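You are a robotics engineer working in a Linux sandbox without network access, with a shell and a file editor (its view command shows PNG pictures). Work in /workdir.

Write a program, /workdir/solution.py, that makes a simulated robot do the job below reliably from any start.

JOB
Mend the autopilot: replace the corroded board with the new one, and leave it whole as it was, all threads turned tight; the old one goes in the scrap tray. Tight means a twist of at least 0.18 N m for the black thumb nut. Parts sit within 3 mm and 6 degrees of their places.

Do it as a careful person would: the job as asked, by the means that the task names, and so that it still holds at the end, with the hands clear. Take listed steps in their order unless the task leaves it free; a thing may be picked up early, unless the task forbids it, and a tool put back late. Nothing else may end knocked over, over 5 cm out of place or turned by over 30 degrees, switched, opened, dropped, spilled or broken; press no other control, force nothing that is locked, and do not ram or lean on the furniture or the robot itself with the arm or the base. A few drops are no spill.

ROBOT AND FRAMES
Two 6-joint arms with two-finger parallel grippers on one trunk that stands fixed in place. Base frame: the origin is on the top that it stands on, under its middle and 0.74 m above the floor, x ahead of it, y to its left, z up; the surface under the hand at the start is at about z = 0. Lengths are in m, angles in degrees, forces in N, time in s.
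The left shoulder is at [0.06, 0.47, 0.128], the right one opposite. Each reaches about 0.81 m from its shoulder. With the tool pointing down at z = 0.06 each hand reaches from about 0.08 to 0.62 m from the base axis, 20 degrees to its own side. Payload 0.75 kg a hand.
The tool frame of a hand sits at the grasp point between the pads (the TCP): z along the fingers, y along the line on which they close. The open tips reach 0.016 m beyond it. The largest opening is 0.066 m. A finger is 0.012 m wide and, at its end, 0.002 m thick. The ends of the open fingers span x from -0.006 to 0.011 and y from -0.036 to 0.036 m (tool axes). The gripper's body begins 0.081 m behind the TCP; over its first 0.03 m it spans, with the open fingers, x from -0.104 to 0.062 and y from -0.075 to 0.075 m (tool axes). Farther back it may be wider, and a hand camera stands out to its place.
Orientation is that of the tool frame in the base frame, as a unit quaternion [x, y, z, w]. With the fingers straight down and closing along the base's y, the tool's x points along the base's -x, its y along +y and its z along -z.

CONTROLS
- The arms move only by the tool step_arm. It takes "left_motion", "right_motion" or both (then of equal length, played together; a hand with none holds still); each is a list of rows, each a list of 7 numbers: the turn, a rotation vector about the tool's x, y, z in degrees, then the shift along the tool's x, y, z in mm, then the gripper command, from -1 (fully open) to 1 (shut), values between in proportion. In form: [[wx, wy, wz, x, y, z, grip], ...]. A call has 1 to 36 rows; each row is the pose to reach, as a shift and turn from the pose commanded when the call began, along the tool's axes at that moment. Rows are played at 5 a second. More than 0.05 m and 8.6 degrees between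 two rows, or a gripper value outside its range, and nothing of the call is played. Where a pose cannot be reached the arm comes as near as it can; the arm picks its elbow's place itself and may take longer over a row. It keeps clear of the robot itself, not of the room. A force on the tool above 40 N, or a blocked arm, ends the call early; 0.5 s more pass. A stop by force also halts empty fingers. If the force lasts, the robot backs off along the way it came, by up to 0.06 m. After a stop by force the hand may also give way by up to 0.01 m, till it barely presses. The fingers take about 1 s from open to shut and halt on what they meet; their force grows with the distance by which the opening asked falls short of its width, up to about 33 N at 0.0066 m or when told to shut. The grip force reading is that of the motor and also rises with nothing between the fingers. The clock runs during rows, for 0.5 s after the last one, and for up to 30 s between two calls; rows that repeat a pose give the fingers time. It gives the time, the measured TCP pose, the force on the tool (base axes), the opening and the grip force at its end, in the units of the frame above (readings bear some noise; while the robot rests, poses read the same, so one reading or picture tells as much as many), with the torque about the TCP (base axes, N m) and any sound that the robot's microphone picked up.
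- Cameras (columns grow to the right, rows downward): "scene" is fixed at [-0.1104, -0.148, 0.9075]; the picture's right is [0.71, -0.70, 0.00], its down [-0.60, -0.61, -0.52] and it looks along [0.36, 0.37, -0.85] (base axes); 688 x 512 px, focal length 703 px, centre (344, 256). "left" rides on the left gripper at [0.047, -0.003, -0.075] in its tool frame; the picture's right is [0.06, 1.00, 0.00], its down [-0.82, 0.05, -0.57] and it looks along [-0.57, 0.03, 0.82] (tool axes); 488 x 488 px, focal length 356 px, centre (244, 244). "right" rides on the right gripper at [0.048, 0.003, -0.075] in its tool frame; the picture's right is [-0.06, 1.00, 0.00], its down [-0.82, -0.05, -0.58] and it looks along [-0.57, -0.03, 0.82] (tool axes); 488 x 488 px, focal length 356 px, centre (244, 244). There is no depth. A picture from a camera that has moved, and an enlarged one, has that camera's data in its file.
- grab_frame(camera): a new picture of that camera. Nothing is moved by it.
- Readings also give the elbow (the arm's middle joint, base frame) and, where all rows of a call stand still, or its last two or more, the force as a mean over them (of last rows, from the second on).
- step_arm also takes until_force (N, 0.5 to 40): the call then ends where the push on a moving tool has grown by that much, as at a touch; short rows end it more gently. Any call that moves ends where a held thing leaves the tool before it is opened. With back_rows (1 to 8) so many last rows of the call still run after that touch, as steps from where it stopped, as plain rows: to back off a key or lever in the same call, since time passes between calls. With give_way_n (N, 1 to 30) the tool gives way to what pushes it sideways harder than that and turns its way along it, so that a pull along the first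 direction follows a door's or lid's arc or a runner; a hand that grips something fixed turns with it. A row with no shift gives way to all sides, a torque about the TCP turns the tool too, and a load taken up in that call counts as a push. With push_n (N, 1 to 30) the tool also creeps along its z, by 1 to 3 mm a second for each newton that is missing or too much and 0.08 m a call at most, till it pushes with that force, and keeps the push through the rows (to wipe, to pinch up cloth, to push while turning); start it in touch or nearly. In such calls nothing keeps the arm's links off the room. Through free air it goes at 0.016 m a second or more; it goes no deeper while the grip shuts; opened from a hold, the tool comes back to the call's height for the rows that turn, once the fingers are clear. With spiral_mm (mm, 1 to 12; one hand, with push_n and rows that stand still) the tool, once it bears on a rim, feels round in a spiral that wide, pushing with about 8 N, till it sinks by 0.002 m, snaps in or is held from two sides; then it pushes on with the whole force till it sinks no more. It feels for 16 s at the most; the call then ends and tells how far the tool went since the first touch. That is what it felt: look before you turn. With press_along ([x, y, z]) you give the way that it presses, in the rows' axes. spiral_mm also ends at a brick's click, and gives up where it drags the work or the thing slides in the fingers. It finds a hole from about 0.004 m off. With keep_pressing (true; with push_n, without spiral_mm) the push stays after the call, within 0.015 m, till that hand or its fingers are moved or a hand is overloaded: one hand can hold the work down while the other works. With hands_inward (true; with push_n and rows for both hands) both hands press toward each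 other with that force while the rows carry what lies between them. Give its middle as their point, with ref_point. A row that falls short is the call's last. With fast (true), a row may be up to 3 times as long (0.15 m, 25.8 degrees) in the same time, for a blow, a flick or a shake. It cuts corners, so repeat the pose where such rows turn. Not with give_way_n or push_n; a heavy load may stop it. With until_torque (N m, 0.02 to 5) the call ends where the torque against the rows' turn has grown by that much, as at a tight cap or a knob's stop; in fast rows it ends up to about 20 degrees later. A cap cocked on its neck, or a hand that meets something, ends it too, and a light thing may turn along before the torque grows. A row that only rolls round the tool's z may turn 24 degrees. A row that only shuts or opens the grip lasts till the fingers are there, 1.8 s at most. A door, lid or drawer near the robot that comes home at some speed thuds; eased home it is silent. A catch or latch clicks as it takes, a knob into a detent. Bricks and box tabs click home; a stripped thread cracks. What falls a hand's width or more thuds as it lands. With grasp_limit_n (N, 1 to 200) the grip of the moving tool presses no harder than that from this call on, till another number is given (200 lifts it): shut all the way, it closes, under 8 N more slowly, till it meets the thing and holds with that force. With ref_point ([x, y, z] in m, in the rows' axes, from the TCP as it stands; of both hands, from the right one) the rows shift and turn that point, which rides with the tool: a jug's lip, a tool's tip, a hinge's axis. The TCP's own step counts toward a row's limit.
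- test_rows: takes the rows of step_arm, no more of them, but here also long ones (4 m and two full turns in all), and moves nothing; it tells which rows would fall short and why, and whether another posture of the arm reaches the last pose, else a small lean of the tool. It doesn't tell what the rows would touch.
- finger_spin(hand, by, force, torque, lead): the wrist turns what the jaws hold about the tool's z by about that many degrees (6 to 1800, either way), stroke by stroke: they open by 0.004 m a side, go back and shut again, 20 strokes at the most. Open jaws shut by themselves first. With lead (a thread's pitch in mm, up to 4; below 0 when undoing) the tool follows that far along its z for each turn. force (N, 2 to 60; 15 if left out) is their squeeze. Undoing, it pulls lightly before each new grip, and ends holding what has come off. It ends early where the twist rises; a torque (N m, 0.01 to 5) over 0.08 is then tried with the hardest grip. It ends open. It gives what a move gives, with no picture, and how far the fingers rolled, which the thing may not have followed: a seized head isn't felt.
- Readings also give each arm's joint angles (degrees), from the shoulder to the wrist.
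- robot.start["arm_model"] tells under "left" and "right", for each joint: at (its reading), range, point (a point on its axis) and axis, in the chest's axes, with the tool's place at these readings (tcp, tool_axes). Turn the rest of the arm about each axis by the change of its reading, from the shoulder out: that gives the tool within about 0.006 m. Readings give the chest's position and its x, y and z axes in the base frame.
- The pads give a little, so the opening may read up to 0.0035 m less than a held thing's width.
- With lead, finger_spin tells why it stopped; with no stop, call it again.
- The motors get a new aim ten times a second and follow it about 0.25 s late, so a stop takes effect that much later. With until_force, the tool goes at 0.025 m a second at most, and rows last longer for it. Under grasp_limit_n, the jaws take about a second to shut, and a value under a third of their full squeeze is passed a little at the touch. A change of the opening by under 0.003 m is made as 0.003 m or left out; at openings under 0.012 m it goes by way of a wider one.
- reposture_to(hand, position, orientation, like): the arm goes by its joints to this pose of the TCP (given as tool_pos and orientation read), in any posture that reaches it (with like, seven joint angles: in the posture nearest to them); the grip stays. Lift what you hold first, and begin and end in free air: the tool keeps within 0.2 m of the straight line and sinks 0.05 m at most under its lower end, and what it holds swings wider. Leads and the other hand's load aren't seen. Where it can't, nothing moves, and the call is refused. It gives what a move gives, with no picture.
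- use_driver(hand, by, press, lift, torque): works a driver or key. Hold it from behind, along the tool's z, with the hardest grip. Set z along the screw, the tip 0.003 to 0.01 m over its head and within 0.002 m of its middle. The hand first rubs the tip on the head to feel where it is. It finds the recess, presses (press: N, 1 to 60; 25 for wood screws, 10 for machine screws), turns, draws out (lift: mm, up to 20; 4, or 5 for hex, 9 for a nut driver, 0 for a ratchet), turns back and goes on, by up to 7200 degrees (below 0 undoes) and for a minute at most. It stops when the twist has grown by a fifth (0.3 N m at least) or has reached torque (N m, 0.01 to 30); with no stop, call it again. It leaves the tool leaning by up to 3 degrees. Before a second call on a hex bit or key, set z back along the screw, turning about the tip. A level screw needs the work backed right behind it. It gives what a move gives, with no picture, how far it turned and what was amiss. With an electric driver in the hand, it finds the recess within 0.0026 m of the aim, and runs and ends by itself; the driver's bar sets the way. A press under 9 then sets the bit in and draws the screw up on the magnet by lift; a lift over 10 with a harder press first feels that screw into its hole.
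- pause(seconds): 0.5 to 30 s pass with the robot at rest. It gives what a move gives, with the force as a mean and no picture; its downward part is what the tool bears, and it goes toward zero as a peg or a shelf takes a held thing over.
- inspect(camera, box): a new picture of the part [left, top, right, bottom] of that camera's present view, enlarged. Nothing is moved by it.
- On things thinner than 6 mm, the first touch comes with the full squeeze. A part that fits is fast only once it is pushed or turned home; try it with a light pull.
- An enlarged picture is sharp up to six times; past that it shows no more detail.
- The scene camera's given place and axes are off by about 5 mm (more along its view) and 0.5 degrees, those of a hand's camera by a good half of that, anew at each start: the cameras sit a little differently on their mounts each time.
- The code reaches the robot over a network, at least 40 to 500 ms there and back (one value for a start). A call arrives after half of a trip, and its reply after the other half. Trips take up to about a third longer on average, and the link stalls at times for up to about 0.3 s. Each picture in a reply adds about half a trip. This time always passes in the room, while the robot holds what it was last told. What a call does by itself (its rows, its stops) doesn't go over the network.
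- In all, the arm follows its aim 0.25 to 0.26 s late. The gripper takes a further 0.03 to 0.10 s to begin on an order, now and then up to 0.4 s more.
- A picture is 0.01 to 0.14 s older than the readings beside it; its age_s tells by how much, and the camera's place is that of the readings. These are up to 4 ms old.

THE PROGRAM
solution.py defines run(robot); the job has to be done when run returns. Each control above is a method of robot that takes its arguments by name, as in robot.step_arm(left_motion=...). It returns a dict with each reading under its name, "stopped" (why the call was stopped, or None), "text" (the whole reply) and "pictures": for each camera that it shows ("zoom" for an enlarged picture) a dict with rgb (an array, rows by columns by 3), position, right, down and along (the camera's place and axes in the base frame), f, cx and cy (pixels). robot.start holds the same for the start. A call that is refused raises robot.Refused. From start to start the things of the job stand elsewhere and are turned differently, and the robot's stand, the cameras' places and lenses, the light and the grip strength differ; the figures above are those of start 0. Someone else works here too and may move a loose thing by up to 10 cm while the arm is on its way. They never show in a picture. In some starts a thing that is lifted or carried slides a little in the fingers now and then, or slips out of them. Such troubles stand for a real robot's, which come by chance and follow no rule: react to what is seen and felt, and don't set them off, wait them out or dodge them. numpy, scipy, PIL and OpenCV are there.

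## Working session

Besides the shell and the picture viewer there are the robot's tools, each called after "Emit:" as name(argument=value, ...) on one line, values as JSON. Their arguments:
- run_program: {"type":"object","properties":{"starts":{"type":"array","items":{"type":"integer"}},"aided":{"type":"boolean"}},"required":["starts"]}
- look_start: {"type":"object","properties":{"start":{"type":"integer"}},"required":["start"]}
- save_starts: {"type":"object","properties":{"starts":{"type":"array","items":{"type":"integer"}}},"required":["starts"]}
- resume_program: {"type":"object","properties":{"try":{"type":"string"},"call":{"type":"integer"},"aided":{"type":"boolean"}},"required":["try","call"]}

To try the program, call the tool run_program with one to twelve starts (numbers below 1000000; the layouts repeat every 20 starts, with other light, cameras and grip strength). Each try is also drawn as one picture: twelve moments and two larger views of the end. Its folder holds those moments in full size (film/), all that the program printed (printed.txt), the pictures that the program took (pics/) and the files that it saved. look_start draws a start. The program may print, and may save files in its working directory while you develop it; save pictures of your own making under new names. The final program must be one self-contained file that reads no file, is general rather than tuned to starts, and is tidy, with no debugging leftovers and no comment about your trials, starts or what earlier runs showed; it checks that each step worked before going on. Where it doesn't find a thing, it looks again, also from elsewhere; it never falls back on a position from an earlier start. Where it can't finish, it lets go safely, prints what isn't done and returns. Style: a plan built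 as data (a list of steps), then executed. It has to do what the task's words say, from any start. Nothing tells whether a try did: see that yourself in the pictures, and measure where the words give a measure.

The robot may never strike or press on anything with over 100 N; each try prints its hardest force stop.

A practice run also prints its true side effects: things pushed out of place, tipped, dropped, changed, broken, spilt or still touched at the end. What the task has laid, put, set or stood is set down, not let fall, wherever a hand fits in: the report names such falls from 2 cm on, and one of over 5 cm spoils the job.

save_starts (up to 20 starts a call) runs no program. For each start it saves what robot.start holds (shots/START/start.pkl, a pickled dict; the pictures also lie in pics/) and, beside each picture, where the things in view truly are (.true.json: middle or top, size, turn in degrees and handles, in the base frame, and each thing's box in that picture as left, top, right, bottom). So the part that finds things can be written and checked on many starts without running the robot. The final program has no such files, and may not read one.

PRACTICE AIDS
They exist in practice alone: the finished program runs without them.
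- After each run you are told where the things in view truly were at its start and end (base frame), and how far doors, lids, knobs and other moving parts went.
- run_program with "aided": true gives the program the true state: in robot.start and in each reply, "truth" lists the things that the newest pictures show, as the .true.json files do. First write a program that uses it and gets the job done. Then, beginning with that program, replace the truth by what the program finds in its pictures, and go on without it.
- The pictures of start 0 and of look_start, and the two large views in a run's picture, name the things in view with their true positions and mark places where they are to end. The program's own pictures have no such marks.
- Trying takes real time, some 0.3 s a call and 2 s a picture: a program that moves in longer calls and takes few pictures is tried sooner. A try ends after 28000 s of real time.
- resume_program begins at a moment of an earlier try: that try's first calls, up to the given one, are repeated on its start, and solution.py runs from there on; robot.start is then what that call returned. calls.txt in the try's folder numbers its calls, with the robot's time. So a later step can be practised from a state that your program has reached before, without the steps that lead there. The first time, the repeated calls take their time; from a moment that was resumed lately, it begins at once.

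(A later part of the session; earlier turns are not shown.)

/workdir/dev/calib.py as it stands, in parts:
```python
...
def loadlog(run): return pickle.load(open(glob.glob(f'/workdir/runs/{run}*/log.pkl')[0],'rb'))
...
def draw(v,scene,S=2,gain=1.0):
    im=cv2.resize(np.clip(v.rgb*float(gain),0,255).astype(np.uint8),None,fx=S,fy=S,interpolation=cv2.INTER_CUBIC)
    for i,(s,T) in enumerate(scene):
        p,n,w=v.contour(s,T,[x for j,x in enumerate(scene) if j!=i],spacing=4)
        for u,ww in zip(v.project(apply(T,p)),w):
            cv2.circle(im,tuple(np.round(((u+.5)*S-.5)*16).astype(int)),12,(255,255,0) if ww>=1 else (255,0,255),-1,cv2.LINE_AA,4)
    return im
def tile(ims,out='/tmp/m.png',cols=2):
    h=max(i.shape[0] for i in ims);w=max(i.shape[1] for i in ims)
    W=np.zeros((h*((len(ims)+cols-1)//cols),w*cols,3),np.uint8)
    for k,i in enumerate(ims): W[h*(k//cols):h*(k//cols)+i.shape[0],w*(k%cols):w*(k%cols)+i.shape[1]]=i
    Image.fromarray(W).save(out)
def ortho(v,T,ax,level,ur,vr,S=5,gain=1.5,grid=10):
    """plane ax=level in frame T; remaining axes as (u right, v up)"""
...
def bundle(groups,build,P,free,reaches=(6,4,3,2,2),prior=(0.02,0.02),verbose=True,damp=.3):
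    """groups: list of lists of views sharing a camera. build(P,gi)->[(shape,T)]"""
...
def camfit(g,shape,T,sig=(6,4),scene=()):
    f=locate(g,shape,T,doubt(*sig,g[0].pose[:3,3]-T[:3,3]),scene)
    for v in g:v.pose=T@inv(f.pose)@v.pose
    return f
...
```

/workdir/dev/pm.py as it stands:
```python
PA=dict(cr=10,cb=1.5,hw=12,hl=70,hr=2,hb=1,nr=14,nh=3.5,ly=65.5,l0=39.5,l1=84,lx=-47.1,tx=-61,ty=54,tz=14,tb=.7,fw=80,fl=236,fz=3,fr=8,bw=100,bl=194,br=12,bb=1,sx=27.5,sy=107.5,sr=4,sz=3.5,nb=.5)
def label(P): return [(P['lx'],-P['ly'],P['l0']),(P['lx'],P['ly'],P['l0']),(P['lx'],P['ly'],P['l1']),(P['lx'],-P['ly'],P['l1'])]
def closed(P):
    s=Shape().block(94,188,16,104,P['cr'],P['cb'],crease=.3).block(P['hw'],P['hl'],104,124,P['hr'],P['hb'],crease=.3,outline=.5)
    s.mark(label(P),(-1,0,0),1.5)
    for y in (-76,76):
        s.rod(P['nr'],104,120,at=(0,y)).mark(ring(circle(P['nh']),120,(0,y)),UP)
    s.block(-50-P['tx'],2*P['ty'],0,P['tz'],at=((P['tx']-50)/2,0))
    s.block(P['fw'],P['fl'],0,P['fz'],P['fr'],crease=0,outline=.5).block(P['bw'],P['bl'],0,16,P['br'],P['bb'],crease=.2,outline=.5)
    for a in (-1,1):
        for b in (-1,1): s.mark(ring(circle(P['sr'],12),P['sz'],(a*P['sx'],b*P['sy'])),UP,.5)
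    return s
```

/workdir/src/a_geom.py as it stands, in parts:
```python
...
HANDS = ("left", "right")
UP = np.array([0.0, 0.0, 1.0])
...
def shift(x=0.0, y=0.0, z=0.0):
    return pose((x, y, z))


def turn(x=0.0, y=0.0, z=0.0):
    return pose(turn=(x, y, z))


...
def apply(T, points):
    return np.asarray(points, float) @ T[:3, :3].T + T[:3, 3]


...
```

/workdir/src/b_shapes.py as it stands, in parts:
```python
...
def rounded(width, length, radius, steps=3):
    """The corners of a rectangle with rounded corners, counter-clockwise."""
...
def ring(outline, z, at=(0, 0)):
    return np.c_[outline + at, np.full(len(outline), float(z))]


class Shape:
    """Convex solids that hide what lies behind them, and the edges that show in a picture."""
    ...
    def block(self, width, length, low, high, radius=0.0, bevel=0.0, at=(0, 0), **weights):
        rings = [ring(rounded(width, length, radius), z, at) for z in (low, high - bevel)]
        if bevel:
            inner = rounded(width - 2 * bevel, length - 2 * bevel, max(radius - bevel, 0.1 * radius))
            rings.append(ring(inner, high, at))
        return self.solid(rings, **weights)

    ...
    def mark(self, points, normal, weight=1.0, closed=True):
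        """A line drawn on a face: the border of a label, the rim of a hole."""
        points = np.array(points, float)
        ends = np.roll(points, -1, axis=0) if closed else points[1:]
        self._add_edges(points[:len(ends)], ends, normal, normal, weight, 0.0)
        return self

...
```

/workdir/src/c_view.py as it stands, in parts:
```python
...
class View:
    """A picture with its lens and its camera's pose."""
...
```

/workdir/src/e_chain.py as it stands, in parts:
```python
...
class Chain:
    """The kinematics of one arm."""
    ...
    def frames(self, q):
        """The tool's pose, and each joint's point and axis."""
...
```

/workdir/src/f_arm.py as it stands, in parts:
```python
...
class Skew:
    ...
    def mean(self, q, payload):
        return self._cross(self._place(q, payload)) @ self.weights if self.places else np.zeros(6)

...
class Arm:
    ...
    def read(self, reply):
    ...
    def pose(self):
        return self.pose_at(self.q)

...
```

```bash
cd /workdir; cat dev/calib.py; ls runs runs/015*; ls shots/0 shots/0/pics; cat shots/0/pics/*scene*.true.json | head -c 3000; python3 -c "
import pickle
for n in 'PA','PB': print(n+'=',{k:round(float(v),2) for k,v in pickle.load(open(f'dev/{n}.pkl','rb')).items()})"
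```

```text
import sys,os,pickle,json,glob
_src=''.join(open(f).read() for f in sorted(glob.glob('/workdir/src/[a-e]_*.py')))
exec(_src)
from PIL import Image
np.set_printoptions(precision=2,suppress=True,linewidth=200)
def loadlog(run): return pickle.load(open(glob.glob(f'/workdir/runs/{run}*/log.pkl')[0],'rb'))
def loadpic(f):
    d=json.load(open(f[:-4]+'.json'));d['rgb']=np.array(Image.open(f).convert('RGB'));return d
def toolpose(r,h): return pose(np.array(r[h+'_tool_pos'])*1000,Rotation.from_quat(r[h+'_orientation']).as_matrix())
def draw(v,scene,S=2,gain=1.0):
    im=cv2.resize(np.clip(v.rgb*float(gain),0,255).astype(np.uint8),None,fx=S,fy=S,interpolation=cv2.INTER_CUBIC)
    for i,(s,T) in enumerate(scene):
        p,n,w=v.contour(s,T,[x for j,x in enumerate(scene) if j!=i],spacing=4)
        for u,ww in zip(v.project(apply(T,p)),w):
            cv2.circle(im,tuple(np.round(((u+.5)*S-.5)*16).astype(int)),12,(255,255,0) if ww>=1 else (255,0,255),-1,cv2.LINE_AA,4)
    return im
def tile(ims,out='/tmp/m.png',cols=2):
    h=max(i.shape[0] for i in ims);w=max(i.shape[1] for i in ims)
    W=np.zeros((h*((len(ims)+cols-1)//cols),w*cols,3),np.uint8)
    for k,i in enumerate(ims): W[h*(k//cols):h*(k//cols)+i.shape[0],w*(k%cols):w*(k%cols)+i.shape[1]]=i
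    Image.fromarray(W).save(out)
def ortho(v,T,ax,level,ur,vr,S=5,gain=1.5,grid=10):
    """plane ax=level in frame T; remaining axes as (u right, v up)"""
    o=[i for i in range(3) if i!=ax]
    U,V=np.meshgrid(np.arange(ur[0],ur[1],1/S),np.arange(vr[1],vr[0],-1/S))
    P=np.zeros(U.shape+(3,));P[...,ax]=level;P[...,o[0]]=U;P[...,o[1]]=V
    g=v.project(apply(T,P)).astype(np.float32)
    im=np.clip(cv2.remap(v.rgb,g[...,0],g[...,1],cv2.INTER_CUBIC)*float(gain),0,255).astype(np.uint8)
    ov=im.copy()
    for a in range(int(np.ceil(ur[0]/grid))*grid,int(ur[1]),grid):
        x=int(round((a-ur[0])*S));cv2.line(ov,(x,0),(x,im.shape[0]),(255,255,0),1)
    for a in range(int(np.ceil(vr[0]/grid))*grid,int(vr[1]),grid):
        y=int(round((vr[1]-a)*S));cv2.line(ov,(0,y),(im.shape[1],y),(255,255,0),1)
    im=cv2.addWeighted(im,.75,ov,.25,0)
    for a in range(int(np.ceil(ur[0]/grid))*grid,int(ur[1]),grid): cv2.putText(im,str(a),(int((a-ur[0])*S)-8,10),0,.35,(255,255,0))
    for a in range(int(np.ceil(vr[0]/grid))*grid,int(vr[1]),grid): cv2.putText(im,str(a),(0,int((vr[1]-a)*S)+3),0,.35,(255,255,0))
    return im
def pnp(v,P,U):
    from scipy.optimize import least_squares
    T0=v.pose.copy()
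    def f(d):
        v.pose=nudge(T0,d);return np.r_[(v.project(np.array(P,float))-U).ravel(),d*0.02]
    r=least_squares(f,np.zeros(6));f(r.x);return r.x,np.abs(r.fun).max()
def match(v,pix,nrm,reach,thr=0.04):
    off,st=v.steps(pix,nrm,reach)
    sc=np.minimum(st,0.3)*np.exp(-.5*(off/(reach*.6))**2)
    k=sc.argmax(1);i=np.arange(len(k))
    return off[i,k],st[i,k]*(st[i,k]>thr)
def bundle(groups,build,P,free,reaches=(6,4,3,2,2),prior=(0.02,0.02),verbose=True,damp=.3):
    """groups: list of lists of views sharing a camera. build(P,gi)->[(shape,T)]"""
    for reach in reaches:
        rowsA=[];rowsb=[];ng=len(groups);stats=[]
        for gi,g in enumerate(groups):
            for v in g:
                sc=build(P,v);pert=[build({**P,k:P[k]+0.01},v) for k in free]
                res=[]
                for i,(s,T) in enumerate(sc):
                    oth=[x for j,x in enumerate(sc) if j!=i]
                    e,t,w=v.edge_points(s,T,oth,3)
                    if len(e)==0: continue
                    pts=lambda s,T:apply(T,s.edges[e,0]+(s.edges[e,1]-s.edges[e,0])*t[:,None])
                    X=pts(s,T);n=v.normals(T,*v.contour(s,T,oth,3)[:2]);u=v.project(X)
                    o,st=match(v,u,n,reach*max(1,(v.f/356)**.5))
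                    W=np.sqrt(w*np.minimum(st,.2)/.2/(1+(o/(reach*.25))**2))
                    A=np.zeros((len(e),len(free)+6*ng))
                    for k,ps in enumerate(pert): A[:,k]=((v.project(pts(*ps[i]))-u)*n).sum(1)/.01
                    T0=v.pose
                    for k in range(6):
                        d=np.zeros(6);d[k]=.01;v.pose=nudge(T0,d);A[:,len(free)+6*gi+k]=((v.project(X)-u)*n).sum(1)/.01
                    v.pose=T0
                    rowsA.append(A*W[:,None]);rowsb.append(o*W);res+=list(np.abs(o[st>0]))
                stats.append(np.median(res) if res else -1)
        A=np.vstack(rowsA);b=np.concatenate(rowsb)
        H=A.T@A+np.diag(np.r_[np.full(len(free),damp),np.tile(np.repeat(prior,3),ng)])
        anchor=np.r_[np.zeros(len(free)),np.concatenate([np.repeat(prior,3)*gap(g[0].pose,g[0].given) if hasattr(g[0],'given') else np.zeros(6) for g in groups])]
        x=np.linalg.solve(H,A.T@b+anchor)
        for k,d in zip(free,x):P[k]+=d
        for gi,g in enumerate(groups):
            for v in g:v.pose=nudge(v.pose,x[len(free)+6*gi:][:6])
    if verbose:
        sd=np.sqrt(np.diag(inv(H)))*.5
        print('med',np.array(stats));print(' '.join(f'{k}={P[k]:.2f}({s:.2f})' for k,s in zip(free,sd)))
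    return P
def mount_from(start,h):
    v=View(start['pictures'][h]);v.pose=inv(toolpose(start,h))@v.pose
    f=locate([v],fingers(start[h+'_opening']*1000),np.eye(4),doubt(3,.3,v.pose[:3,3]))
    return inv(f.pose)@v.pose
def groups_of(run):
    L=loadlog(run);G=[];M={h:mount_from(L[0][2],h) for h in HANDS};last=None;prev={}
    for i,(n,k,r) in enumerate(L):
        if 'left_tool_pos' in r: last=r;prev={}
        if n in('grab_frame','inspect'):
            h=k['camera'];v=View(list(r['pictures'].values())[0]);v.h=h;v.call=i;v.truth=r.get('truth');v.read=v.pose.copy();v.r={a:b for a,b in last.items() if a not in('pictures','text')}
            if h!='scene':
                v.tool=toolpose(last,h);v.op=last[h+'_opening']*1000;v.mount=M[h];v.pose=v.tool@M[h]
                v.blockers=[(fingers(v.op,.8),inv(M[h]))]
            if h in prev: prev[h].append(v)
            else: prev[h]=[v];G.append(prev[h])
    return G
def camfit(g,shape,T,sig=(6,4),scene=()):
    f=locate(g,shape,T,doubt(*sig,g[0].pose[:3,3]-T[:3,3]),scene)
    for v in g:v.pose=T@inv(f.pose)@v.pose
    return f
def groups_of(run,first=None):
    L=loadlog(run);G=[];S0=(loadlog(first) if first else L)[0][2];M={h:mount_from(S0,h) for h in HANDS};last=L[0][2];prev={}
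    for i,(n,k,r) in enumerate(L):
        if 'left_tool_pos' in r: last=r;prev={}
        if n in('grab_frame','inspect'):
            h=k['camera'];v=View(list(r['pictures'].values())[0]);v.h=h;v.call=i;v.truth=r.get('truth');v.read=v.pose.copy();v.r={a:b for a,b in last.items() if a not in('pictures','text')}
            if h!='scene':
                v.tool=toolpose(last,h);v.op=last[h+'_opening']*1000;v.mount=M[h];v.pose=v.tool@M[h]
                v.blockers=[(fingers(v.op,.8),inv(M[h]))]
            if h in prev: prev[h].append(v)
            else: prev[h]=[v];G.append(prev[h])
    return G
runs:
002_start14
003_start0
004_start0
005_start2
006_start3
007_start3
008_start3
009_start3
010_start3
011_start3
012_start3
013_start3
014_start3
015_start3

runs/015_start3:
calls.txt
ck_k0.pkl
ck_k1.pkl
ck_k2.pkl
ck_touch.pkl
film
film.png
log.pkl
printed.txt
solution.py
shots/0:
pics
start.pkl

shots/0/pics:
000_left.json
000_left.png
000_left.true.json
000_right.json
000_right.png
000_right.true.json
000_scene.json
000_scene.png
000_scene.true.json
{"time_s": 0.0, "things": [{"name": "autopilot cover", "centre": [0.36, 0.05, 0.07], "size": [0.188, 0.094, 0.108], "yaw": -90.0, "tilt": 0, "foot_top_z": [0.016, 0.124], "box": [415, 213, 570, 365]}, {"name": "new board", "centre": [0.283, -0.166, 0.038], "size": [0.012, 0.064, 0.066], "yaw": -73.0, "tilt": 0, "foot_top_z": [0.005, 0.071], "box": [565, 410, 601, 470]}, {"name": "black thumb nut", "centre": [0.36, 0.126, 0.112], "size": [0.028, 0.028, 0.016], "yaw": -90.0, "tilt": 0, "foot_top_z": [0.104, 0.12], "box": [441, 222, 462, 244]}, {"name": "black thumb nut", "centre": [0.36, -0.026, 0.112], "size": [0.028, 0.028, 0.016], "yaw": -90.0, "tilt": 0, "foot_top_z": [0.104, 0.12], "box": [530, 293, 554, 316]}, {"name": "scrap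 tray", "top": [0.276, 0.384, 0.004], "size": [0.12, 0.12], "yaw": -70.0}, {"name": "board stand", "centre": [0.283, -0.166, 0.008], "size": [0.064, 0.09, 0.015], "yaw": -73.0, "tilt": 0, "foot_top_z": [0.0, 0.015], "box": [538, 407, 610, 494]}, {"name": "scrap tray", "centre": [0.276, 0.384, 0.018], "size": [0.13, 0.13, 0.035], "yaw": -70.0, "tilt": 0, "foot_top_z": [0.0, 0.035], "box": [228, 153, 336, 249]}, {"name": "leaflet", "centre": [0.602, 0.049, 0.133], "size": [0.42, 0.193, 0.265], "yaw": -109.0, "tilt": 0, "foot_top_z": [0.0, 0.265], "box": [464, 0, 688, 346]}]}PA= {'cr': 10.05, 'cb': 1.98, 'hw': 12.71, 'hl': 69.98, 'hr': 1.72, 'hb': 0.52, 'nr': 13.25, 'nh': 3.34, 'ly': 65.2, 'l0': 39.77, 'l1': 84.32, 'lx': -47.39, 'tx': -59.93, 'ty': 53.74, 'tz': 14.72, 'tb': 0.7, 'fw': 79.35, 'fl': 235.2, 'fz': 4.13, 'fr': 6.12, 'bw': 100.21, 'bl': 194.18, 'br': 10.59, 'bb': 0.89, 'sx': 27.07, 'sy': 107.99, 'sr': 3.93, 'sz': 4.71, 'nb': 0.5}
PB= {'ow': 86.07, 'ol': 179.94, 'orad': 6.21, 'oz': 35.75, 'ob': 3.0, 'iw': 77.49, 'il': 171.53, 'ir': 2.55, 'pr': 6.08, 'pz': 86.5, 'sr2': 2.97, 'sz2': 113.03, 'sb': 0.98, 'hl': 64.0, 'hw': 12.0, 'h0': 74.59, 'h1': 86.0, 'hr': 1.0, 'hb': 0.6, 'bl2': 170.0, 'bw2': 16.0, 'b0': 86.68, 'b1': 98.5, 'br2': 2.88, 'bb2': 0.6, 'bh': 5.34, 'pw': 63.98, 'p0': 32.0, 'ty': 53.69, 'tx': -59.86, 'tz': 14.68, 'fw': 79.18, 'fl': 235.51, 'fz': 4.27, 'fr': 6.0, 'bw': 99.36, 'bl': 194.8, 'br': 10.6, 'bb': 0.4, 'sx': 26.9, 'sy': 108.02, 'sr': 3.9, 'sz': 4.52}
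```

View /workdir/start0/pics/000_scene.png

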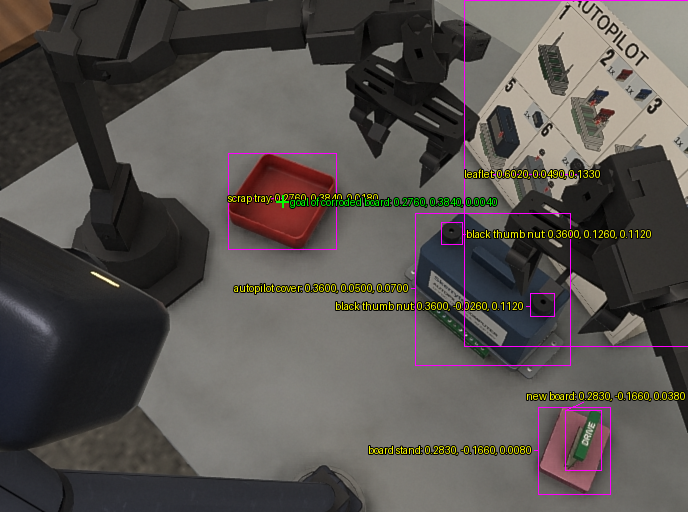

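```bash
cd /workdir; cat mont.py; python3 mont.py /tmp/m.png 4 0.7 $(for i in $(seq 0 11); do echo shots/$i/pics/000_scene.png; done); python3 mont.py /tmp/m2.png 4 0.7 $(for i in $(seq 12 19); do echo shots/$i/pics/000_scene.png; done)
```

```text
import sys
from PIL import Image, ImageDraw
def mont(files,out,cols=3,scale=1.0,label=True):
    ims=[Image.open(f).convert('RGB') for f in files]
    w=int(max(i.width for i in ims)*scale);h=int(max(i.height for i in ims)*scale)
    rows=(len(ims)+cols-1)//cols
    W=Image.new('RGB',(w*cols,h*rows))
    d=ImageDraw.Draw(W)
    for k,(i,f) in enumerate(zip(ims,files)):
        if scale!=1: i=i.resize((int(i.width*scale),int(i.height*scale)),Image.LANCZOS)
        W.paste(i,(w*(k%cols),h*(k//cols)))
        if label: d.text((w*(k%cols)+3,h*(k//cols)+3),'/'.join(f.split('/')[-3:]).replace('/pics',''),fill=(255,255,0))
    W.save(out)
if __name__=='__main__':
    mont(sys.argv[4:],sys.argv[1],int(sys.argv[2]),float(sys.argv[3]))
```

View /tmp/m.png

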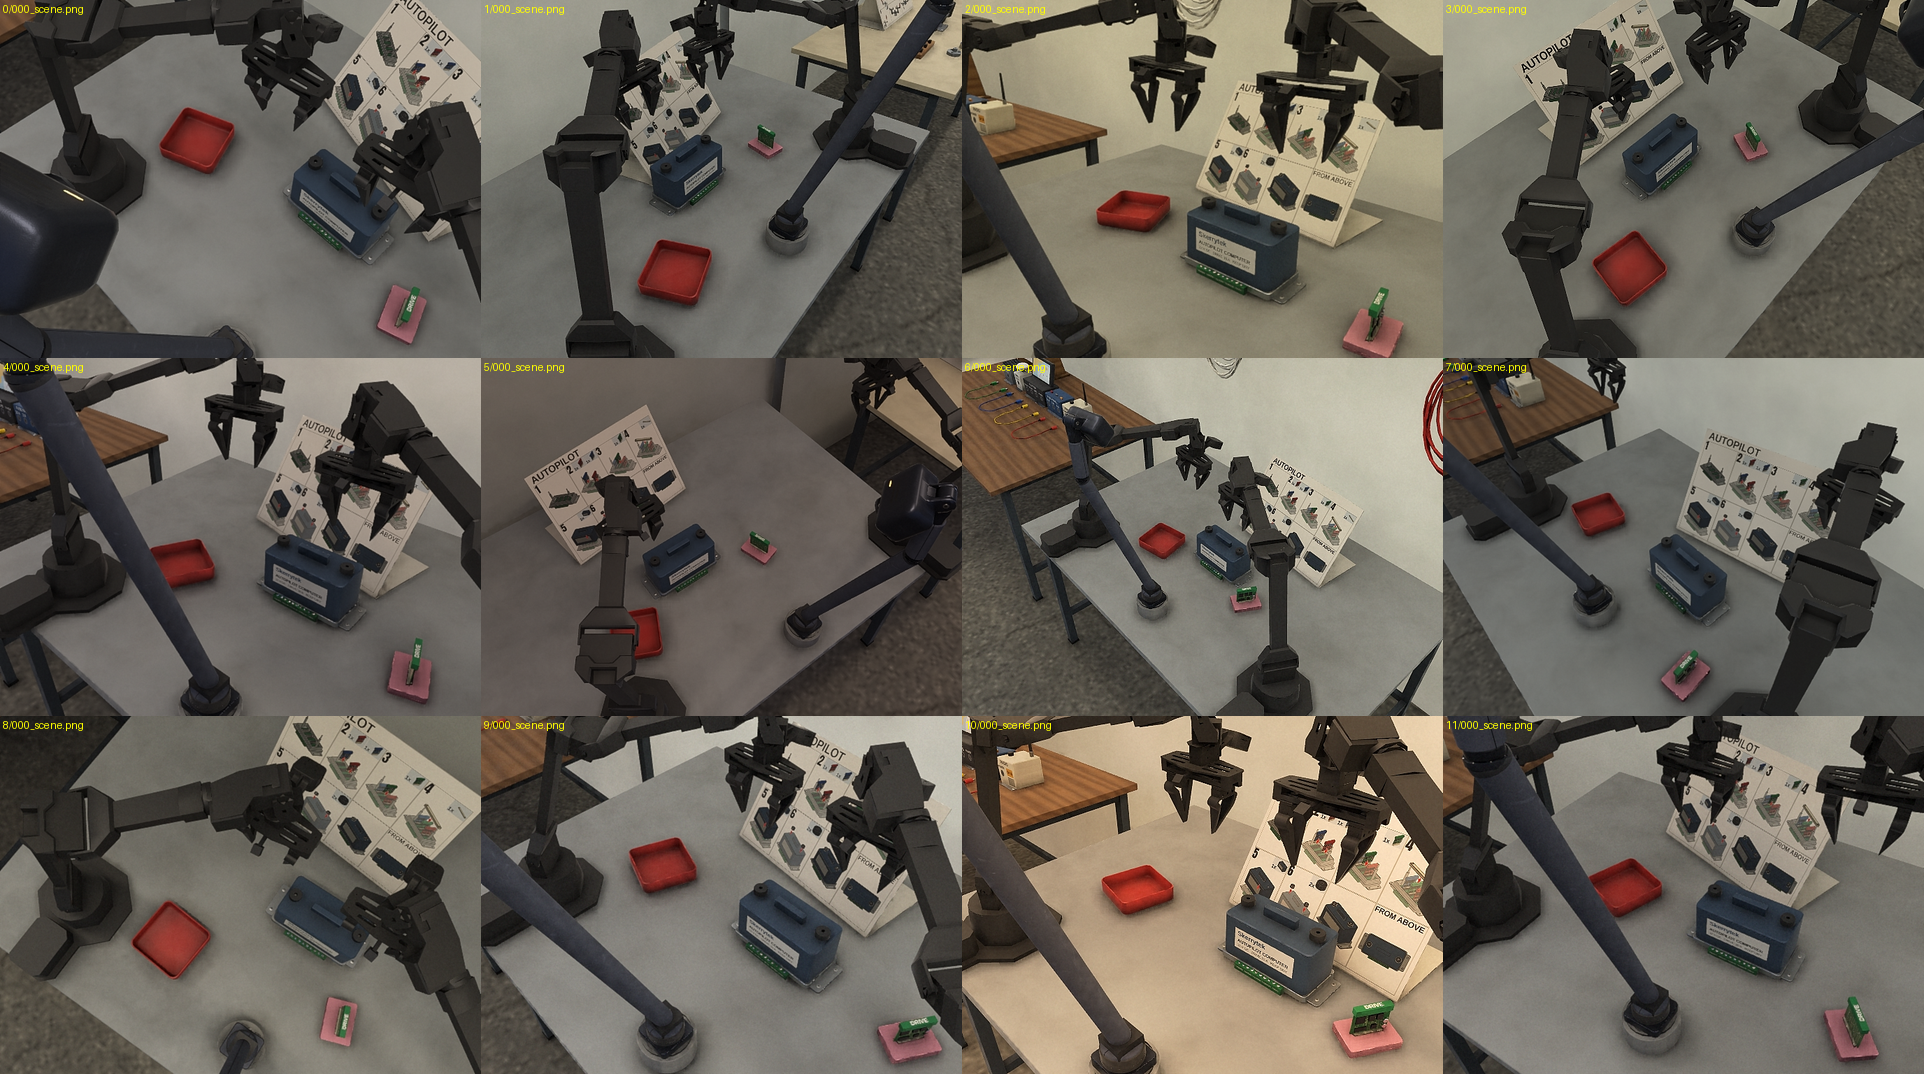

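View /tmp/m2.png

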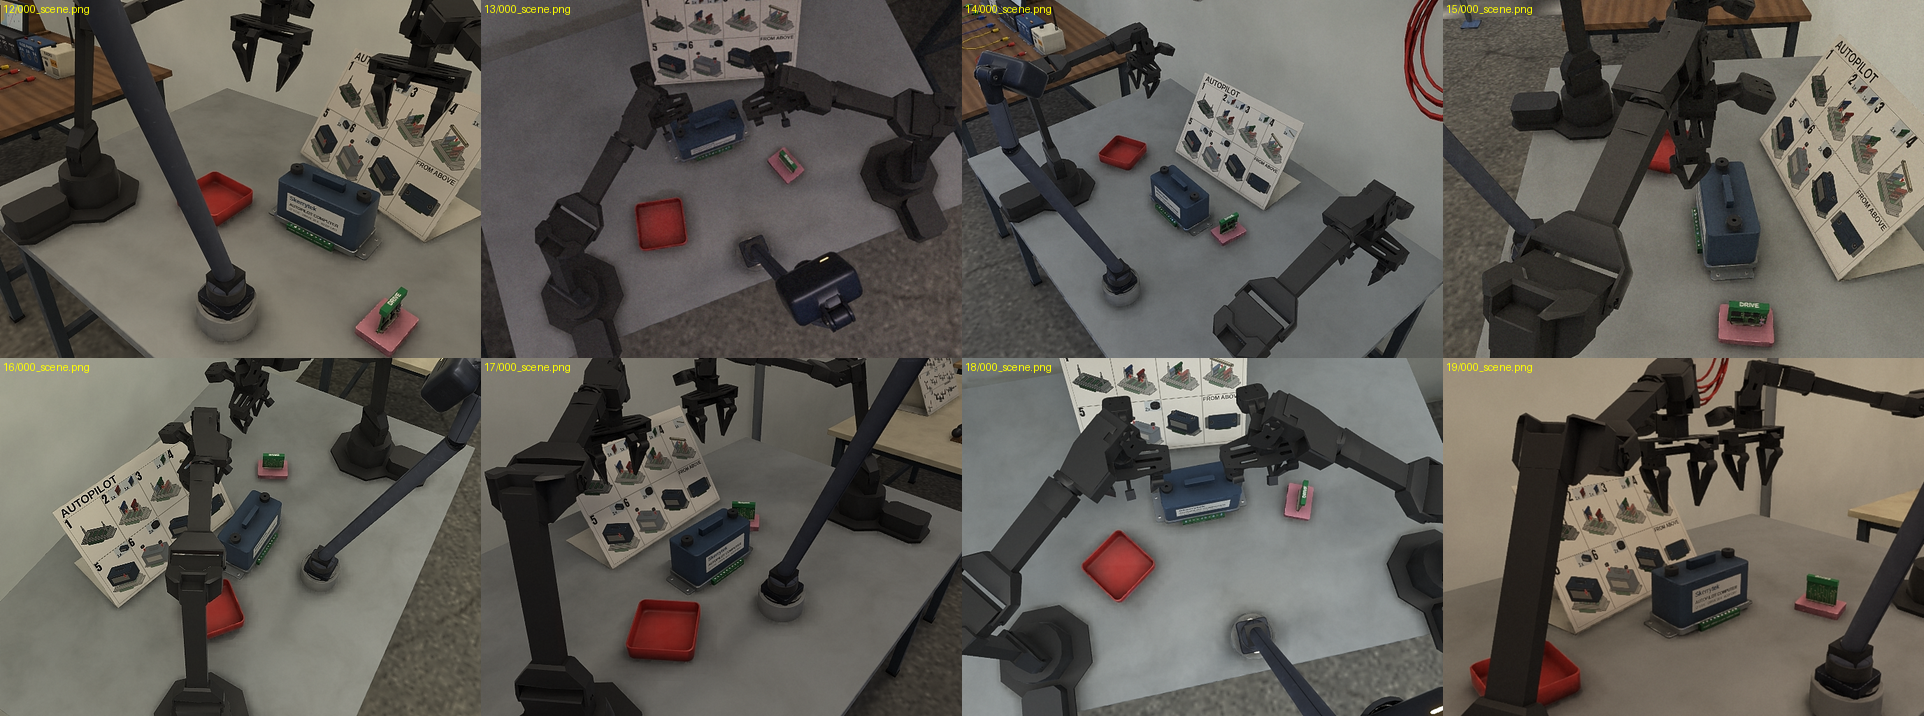

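```bash
cd /workdir; cat > /tmp/a.py <<'E'
exec(open('dev/calib.py').read())
L=loadlog('013')
import collections
c=collections.defaultdict(list)
for n,k,r in L[1:]:
    c[n].append((r['wall'],len(r.get('pictures',{})),len(k.get('left_motion',k.get('right_motion',[])))))
for n,v in c.items(): print(n,len(v),np.mean(v,axis=0))
r=[r for n,k,r in L if n=='step_arm'][3];print(r['text'],r.keys())
S=pickle.load(open('shots/0/start.pkl','rb'))
for h in HANDS:
    ch=Chain(S,h);T,p,a=ch.frames(np.zeros(6));print(h,ch.zero,ch.limits.T);print(T);print(np.c_[p,a])
for i in range(20):
    S=pickle.load(open(f'shots/{i}/start.pkl','rb'));t=json.load(open(f'shots/{i}/pics/000_scene.true.json'))['things']
    lf=[x for x in t if x['name']=='leaflet'][0]
    print(i,S['left_tool_pos'],S['right_tool_pos'],np.array(S['pictures']['scene']['position']),round(S['pictures']['scene']['f']),S['chest position'],lf['centre'],lf['size'],lf['yaw'])
E
python3 /tmp/a.py; python3 mont.py /tmp/m.png 2 1.4 shots/14/pics/000_scene.png shots/10/pics/000_scene.png shots/6/pics/000_scene.png shots/2/pics/000_right.png
```

```text
grab_frame 21 [0.77 1.   0.  ]
step_arm 80 [1.31 0.   5.74]
inspect 4 [0.89 1.   0.  ]
time: 576.7
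left_tool_pos: [0.1525, 0.3128, 0.204]
left_orientation: [0.688, 0.722, 0.046, 0.063]
left_ft_force: [0.0, -1.6, 0.6]
left_torque: [0.0, 0.02, 0.04]
left_opening: 0.036
left_gripper_force: 0.0
left_joint angles: [68.1, -37.4, 0.0, 127.6, -7.9, 85.4, -18.9]
left_elbow: [0.01, 0.595, 0.4029]
right_tool_pos: [0.184, -0.2187, 0.0744]
right_orientation: [0.186, 0.977, -0.036, 0.094]
right_ft_force: [0.2, 0.7, 2.8]
right_torque: [-0.06, 0.04, 0.05]
right_opening: 0.0403
right_gripper_force: 0.0
right_joint angles: [71.8, -4.8, 0.0, 127.4, -12.9, 60.7, 99.9]
right_elbow: [0.0711, -0.4371, 0.432]
right joints allow a turn about the tool's z of: [70.0, -270.0]
chest position: [-0.0, 0.0, 0.1281]
chest axes: [[1.0, 0.0, 0.0], [0.0, 1.0, 0.0], [0.0, 0.0, 1.0]] dict_keys(['stopped', 'text', 'time', 'left_tool_pos', 'left_orientation', 'left_ft_force', 'left_torque', 'left_opening', 'left_gripper_force', 'left_joint angles', 'left_elbow', 'right_tool_pos', 'right_orientation', 'right_ft_force', 'right_torque', 'right_opening', 'right_gripper_force', 'right_joint angles', 'right_elbow', "right joints allow a turn about the tool's z of", 'chest position', 'chest axes', 'truth', 'pictures', 'wall'])
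left [ 49.86   6.13  73.93   0.07 101.22  49.77] [[-175. -104.    2. -175. -105. -175.]
 [ 175.   70.  178.  175.  126.  175.]]
[[  1.     0.    -0.   119.29]
 [ -0.     1.     0.   470.19]
 [  0.    -0.     1.   927.72]
 [  0.     0.     0.     1.  ]]
[[ 59.71 470.12  79.9    0.     0.    -1.  ]
 [ 59.71 470.12 127.9   -0.     1.     0.  ]
 [119.28 470.1  427.98  -0.     1.    -0.  ]
 [119.3  470.12 627.98  -0.    -0.    -1.  ]
 [119.36 470.13 727.97  -0.     1.    -0.  ]
 [119.35 470.14 832.69  -0.    -0.    -1.  ]]
right [ 61.63  27.    43.05   0.1  111.27  61.19] [[-175. -104.    2. -175. -105. -175.]
 [ 175.   70.  178.  175.  126.  175.]]
[[   1.     -0.     -0.    119.55]
 [   0.      1.     -0.   -469.81]
 [   0.      0.      1.    927.74]
 [   0.      0.      0.      1.  ]]
[[  60.09 -469.88   79.9     0.      0.      1.  ]
 [  60.09 -469.88  127.9    -0.      1.      0.  ]
 [ 119.59 -469.85  427.91   -0.      1.     -0.  ]
 [ 119.65 -469.79  627.95   -0.     -0.      1.  ]
 [ 119.58 -469.83  727.99   -0.      1.     -0.  ]
 [ 119.63 -469.85  832.82   -0.     -0.      1.  ]]
0 [0.3063, 0.1775, 0.2717] [0.2813, -0.0592, 0.271] [-0.11 -0.15  0.91] 703 [-0.0001, 0.0001, 0.1279] [0.602, 0.049, 0.133] [0.42, 0.193, 0.265] -109.0
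1 [0.3348, 0.1136, 0.2709] [0.3298, -0.1264, 0.2712] [-0.27  0.58  0.74] 572 [-0.0001, -0.0002, 0.1279] [0.52, -0.122, 0.133] [0.42, 0.193, 0.265] -77.0
2 [0.3207, 0.1485, 0.2717] [0.3286, -0.1277, 0.271] [-0.26 -0.45  0.47] 687 [-0.0, -0.0001, 0.1278] [0.666, 0.104, 0.133] [0.42, 0.193, 0.265] -97.0
3 [0.3307, 0.1259, 0.2712] [0.2564, -0.133, 0.296] [-0.16  0.4   0.91] 569 [-0.0, 0.0, 0.1281] [0.572, -0.051, 0.133] [0.42, 0.193, 0.265] -89.0
4 [0.2988, 0.1904, 0.3089] [0.2806, -0.0646, 0.2709] [-0.32 -0.33  0.64] 652 [-0.0, 0.0, 0.128] [0.587, 0.12, 0.133] [0.42, 0.193, 0.265] -103.0
5 [0.306, 0.2858, 0.3194] [0.3005, -0.47, 0.3244] [-0.32  0.51  1.24] 703 [-0.0, 0.0001, 0.1281] [0.672, 0.186, 0.133] [0.42, 0.193, 0.265] -82.0
6 [0.314, 0.1638, 0.2724] [0.2735, -0.089, 0.2712] [-0.58 -0.9   1.21] 703 [-0.0, -0.0, 0.1279] [0.584, -0.098, 0.133] [0.42, 0.193, 0.265] -95.0
7 [0.3957, 0.4704, 0.2651] [0.3966, -0.3483, 0.2722] [-0.19 -0.54  0.8 ] 537 [-0.0001, 0.0001, 0.1279] [0.472, -0.099, 0.133] [0.42, 0.193, 0.265] -78.0
8 [0.317, 0.1569, 0.2721] [0.2775, -0.0762, 0.2712] [0.04 0.05 1.04] 666 [0.0, -0.0001, 0.128] [0.583, 0.085, 0.133] [0.42, 0.193, 0.265] -96.0
9 [0.3349, 0.1124, 0.2707] [0.3334, -0.1127, 0.2713] [-0.22 -0.35  0.81] 703 [-0.0001, 0.0001, 0.1281] [0.569, 0.095, 0.133] [0.42, 0.193, 0.265] -97.0
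10 [0.315, 0.1615, 0.2718] [0.2695, -0.1019, 0.2983] [-0.26 -0.4   0.62] 703 [-0.0001, -0.0001, 0.128] [0.538, -0.009, 0.133] [0.42, 0.193, 0.265] -95.0
11 [0.2773, 0.0818, 0.271] [0.2923, -0.1993, 0.3008] [-0.36 -0.28  0.72] 667 [-0.0001, 0.0001, 0.1281] [0.53, 0.078, 0.133] [0.42, 0.193, 0.265] -109.0
12 [0.2607, 0.1258, 0.3097] [0.3344, -0.1118, 0.2709] [-0.37 -0.34  0.6 ] 630 [0.0001, 0.0001, 0.1279] [0.555, -0.021, 0.133] [0.42, 0.193, 0.265] -110.0
13 [0.3314, 0.1243, 0.2714] [0.2559, -0.1343, 0.3001] [-0.09  0.14  1.36] 703 [0.0, 0.0, 0.128] [0.6, -0.137, 0.133] [0.42, 0.193, 0.265] -107.0
14 [0.3906, 0.4385, 0.273] [0.3003, -0.47, 0.3239] [-0.33 -0.75  1.11] 703 [-0.0001, 0.0, 0.1279] [0.587, 0.193, 0.133] [0.42, 0.193, 0.265] -85.0
15 [0.2931, 0.1988, 0.2938] [0.2828, -0.0524, 0.2709] [ 0.24 -0.52  0.71] 648 [0.0001, -0.0, 0.1281] [0.614, 0.133, 0.133] [0.42, 0.193, 0.265] -81.0
16 [0.2786, 0.0761, 0.2714] [0.31, -0.1686, 0.2724] [-0.16  0.67  1.14] 703 [0.0001, -0.0, 0.1281] [0.437, 0.121, 0.133] [0.42, 0.193, 0.265] -104.0
17 [0.3212, 0.1478, 0.2714] [0.3286, -0.1286, 0.2713] [-0.34  0.56  0.66] 584 [-0.0, 0.0001, 0.1281] [0.48, -0.019, 0.133] [0.42, 0.193, 0.265] -85.0
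18 [0.3, 0.1886, 0.2723] [0.2829, -0.051, 0.2704] [-0.02  0.13  0.97] 576 [0.0002, -0.0, 0.1281] [0.613, 0.097, 0.133] [0.42, 0.193, 0.265] -95.0
19 [0.28, 0.0708, 0.2713] [0.3209, -0.1474, 0.2721] [-0.3   0.57  0.46] 703 [-0.0001, -0.0, 0.1279] [0.584, 0.006, 0.133] [0.42, 0.193, 0.265] -77.0
```

View /tmp/m.png

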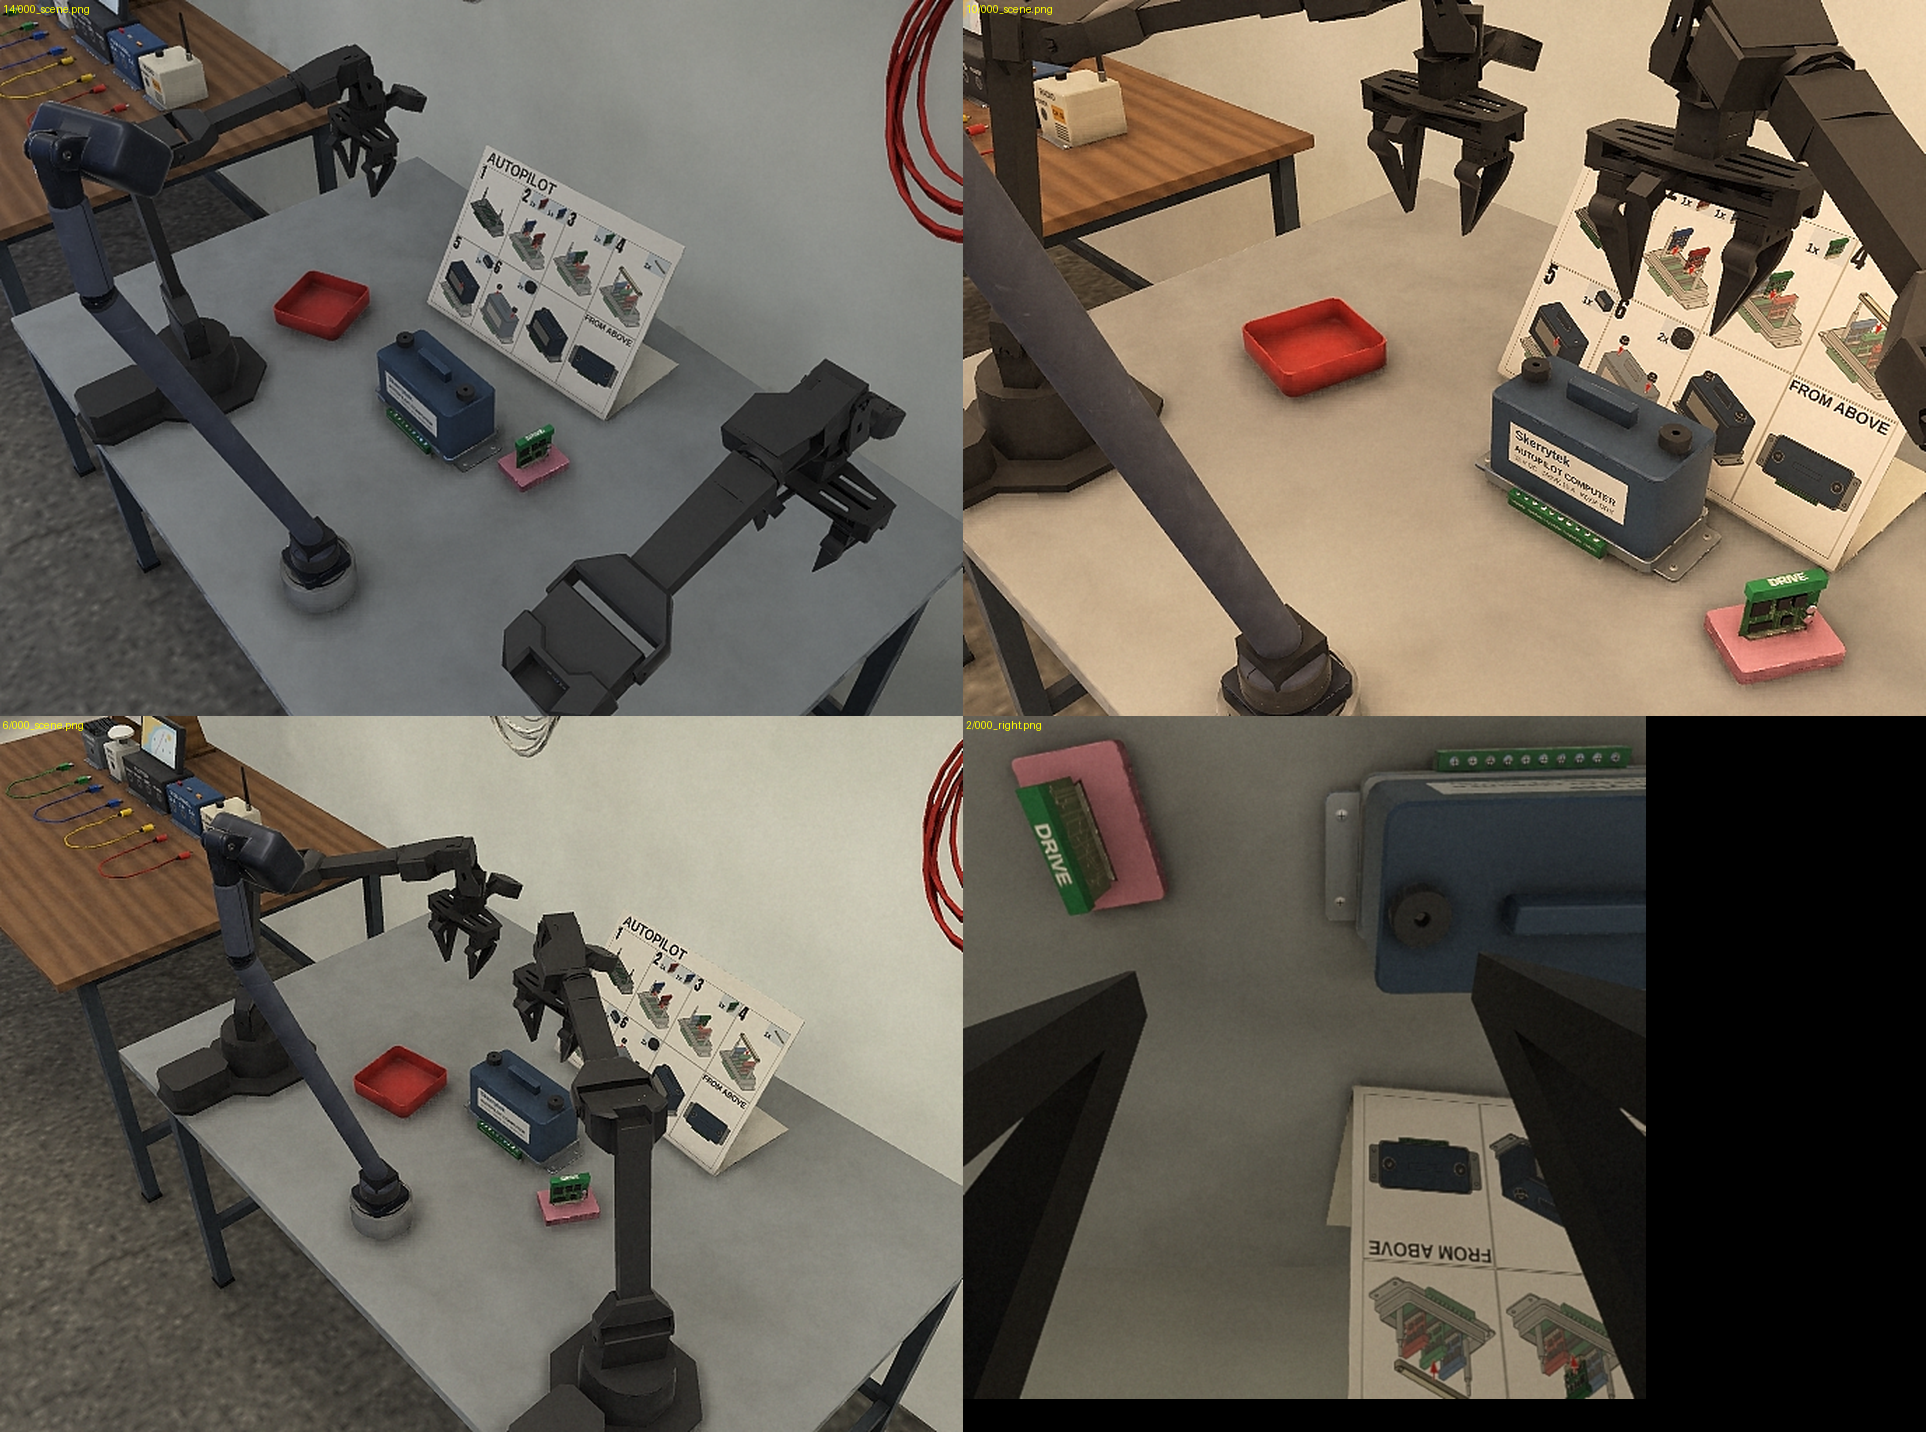

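```bash
cd /workdir; cat > dev/truth.py <<'E'
def truth(i):
    t=json.load(open(f'/workdir/shots/{i}/pics/000_scene.true.json'))['things']
    for c in ('left','right'): t+=json.load(open(f'/workdir/shots/{i}/pics/000_{c}.true.json'))['things']
    o={}
    for x in t:
        if 'centre' in x and x['name'] not in o: o[x['name']]=shift(x['centre'][0]*1000,x['centre'][1]*1000,0)@turn(z=x['yaw']+90)
    return o
def startof(i): return pickle.load(open(f'/workdir/shots/{i}/start.pkl','rb'))
E
cat > /tmp/a.py <<'E'
exec(open('dev/calib.py').read());exec(open('dev/truth.py').read());exec(open('dev/pm.py').read());PA=pickle.load(open('dev/PA.pkl','rb'))
def leaf(P):
    L=shift(P['x0'],0,P['z0'])@turn(y=P['a'])
    s=Shape();n=L[:3,:3]@(-1,0,0)
    s.mark(apply(L,[(0,-210,0),(0,210,0),(0,210,P['h']),(0,-210,P['h'])]),n)
    return s
P=dict(x0=-96.5,z0=0,a=27,h=297)
G=[]
for i in (14,4,7,3,6,11,9,16):
    v=View(startof(i)['pictures']['scene']);v.t=truth(i);v.given=v.pose.copy();camfit([v],closed(PA),v.t['autopilot cover'],(5,.5));G.append([v])
def tray(P):
    s=Shape().block(130,130,0,35,P['r'],hides=True,crease=.5);s.mark(ring(rounded(P['i'],P['i'],P['ri']),35),UP);return s
P.update(r=14,i=124,ri=11)
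bundle(G,lambda P,v:[(leaf(P),v.t['leaflet']),(closed(PA),v.t['autopilot cover']),(tray(P),v.t['scrap tray'])],P,['x0','a','h','r','i','ri'],reaches=(8,6,4,3,2,2),prior=(.04,4))
ims=[]
for g in G[:3]:
    v=g[0];ims.append(ortho(v,v.t['leaflet']@shift(P['x0'],0,P['z0'])@turn(y=P['a'])@turn(z=180),0,0,(-230,230),(-10,310),S=2,gain=1.2,grid=20))
v=G[0][0];ims.append(draw(v,[(leaf(P),v.t['leaflet']),(closed(PA),v.t['autopilot cover']),(tray(P),v.t['scrap tray'])],S=2.5)[200:840,400:1320])
tile(ims)
E
python3 /tmp/a.py
```

```text
med [0.36 0.52 0.39 0.32 0.39 0.46 0.45 0.34]
x0=-93.41(0.11) a=28.82(0.07) h=294.95(0.12) r=20.86(0.29) i=125.98(0.13) ri=13.43(0.40)
```

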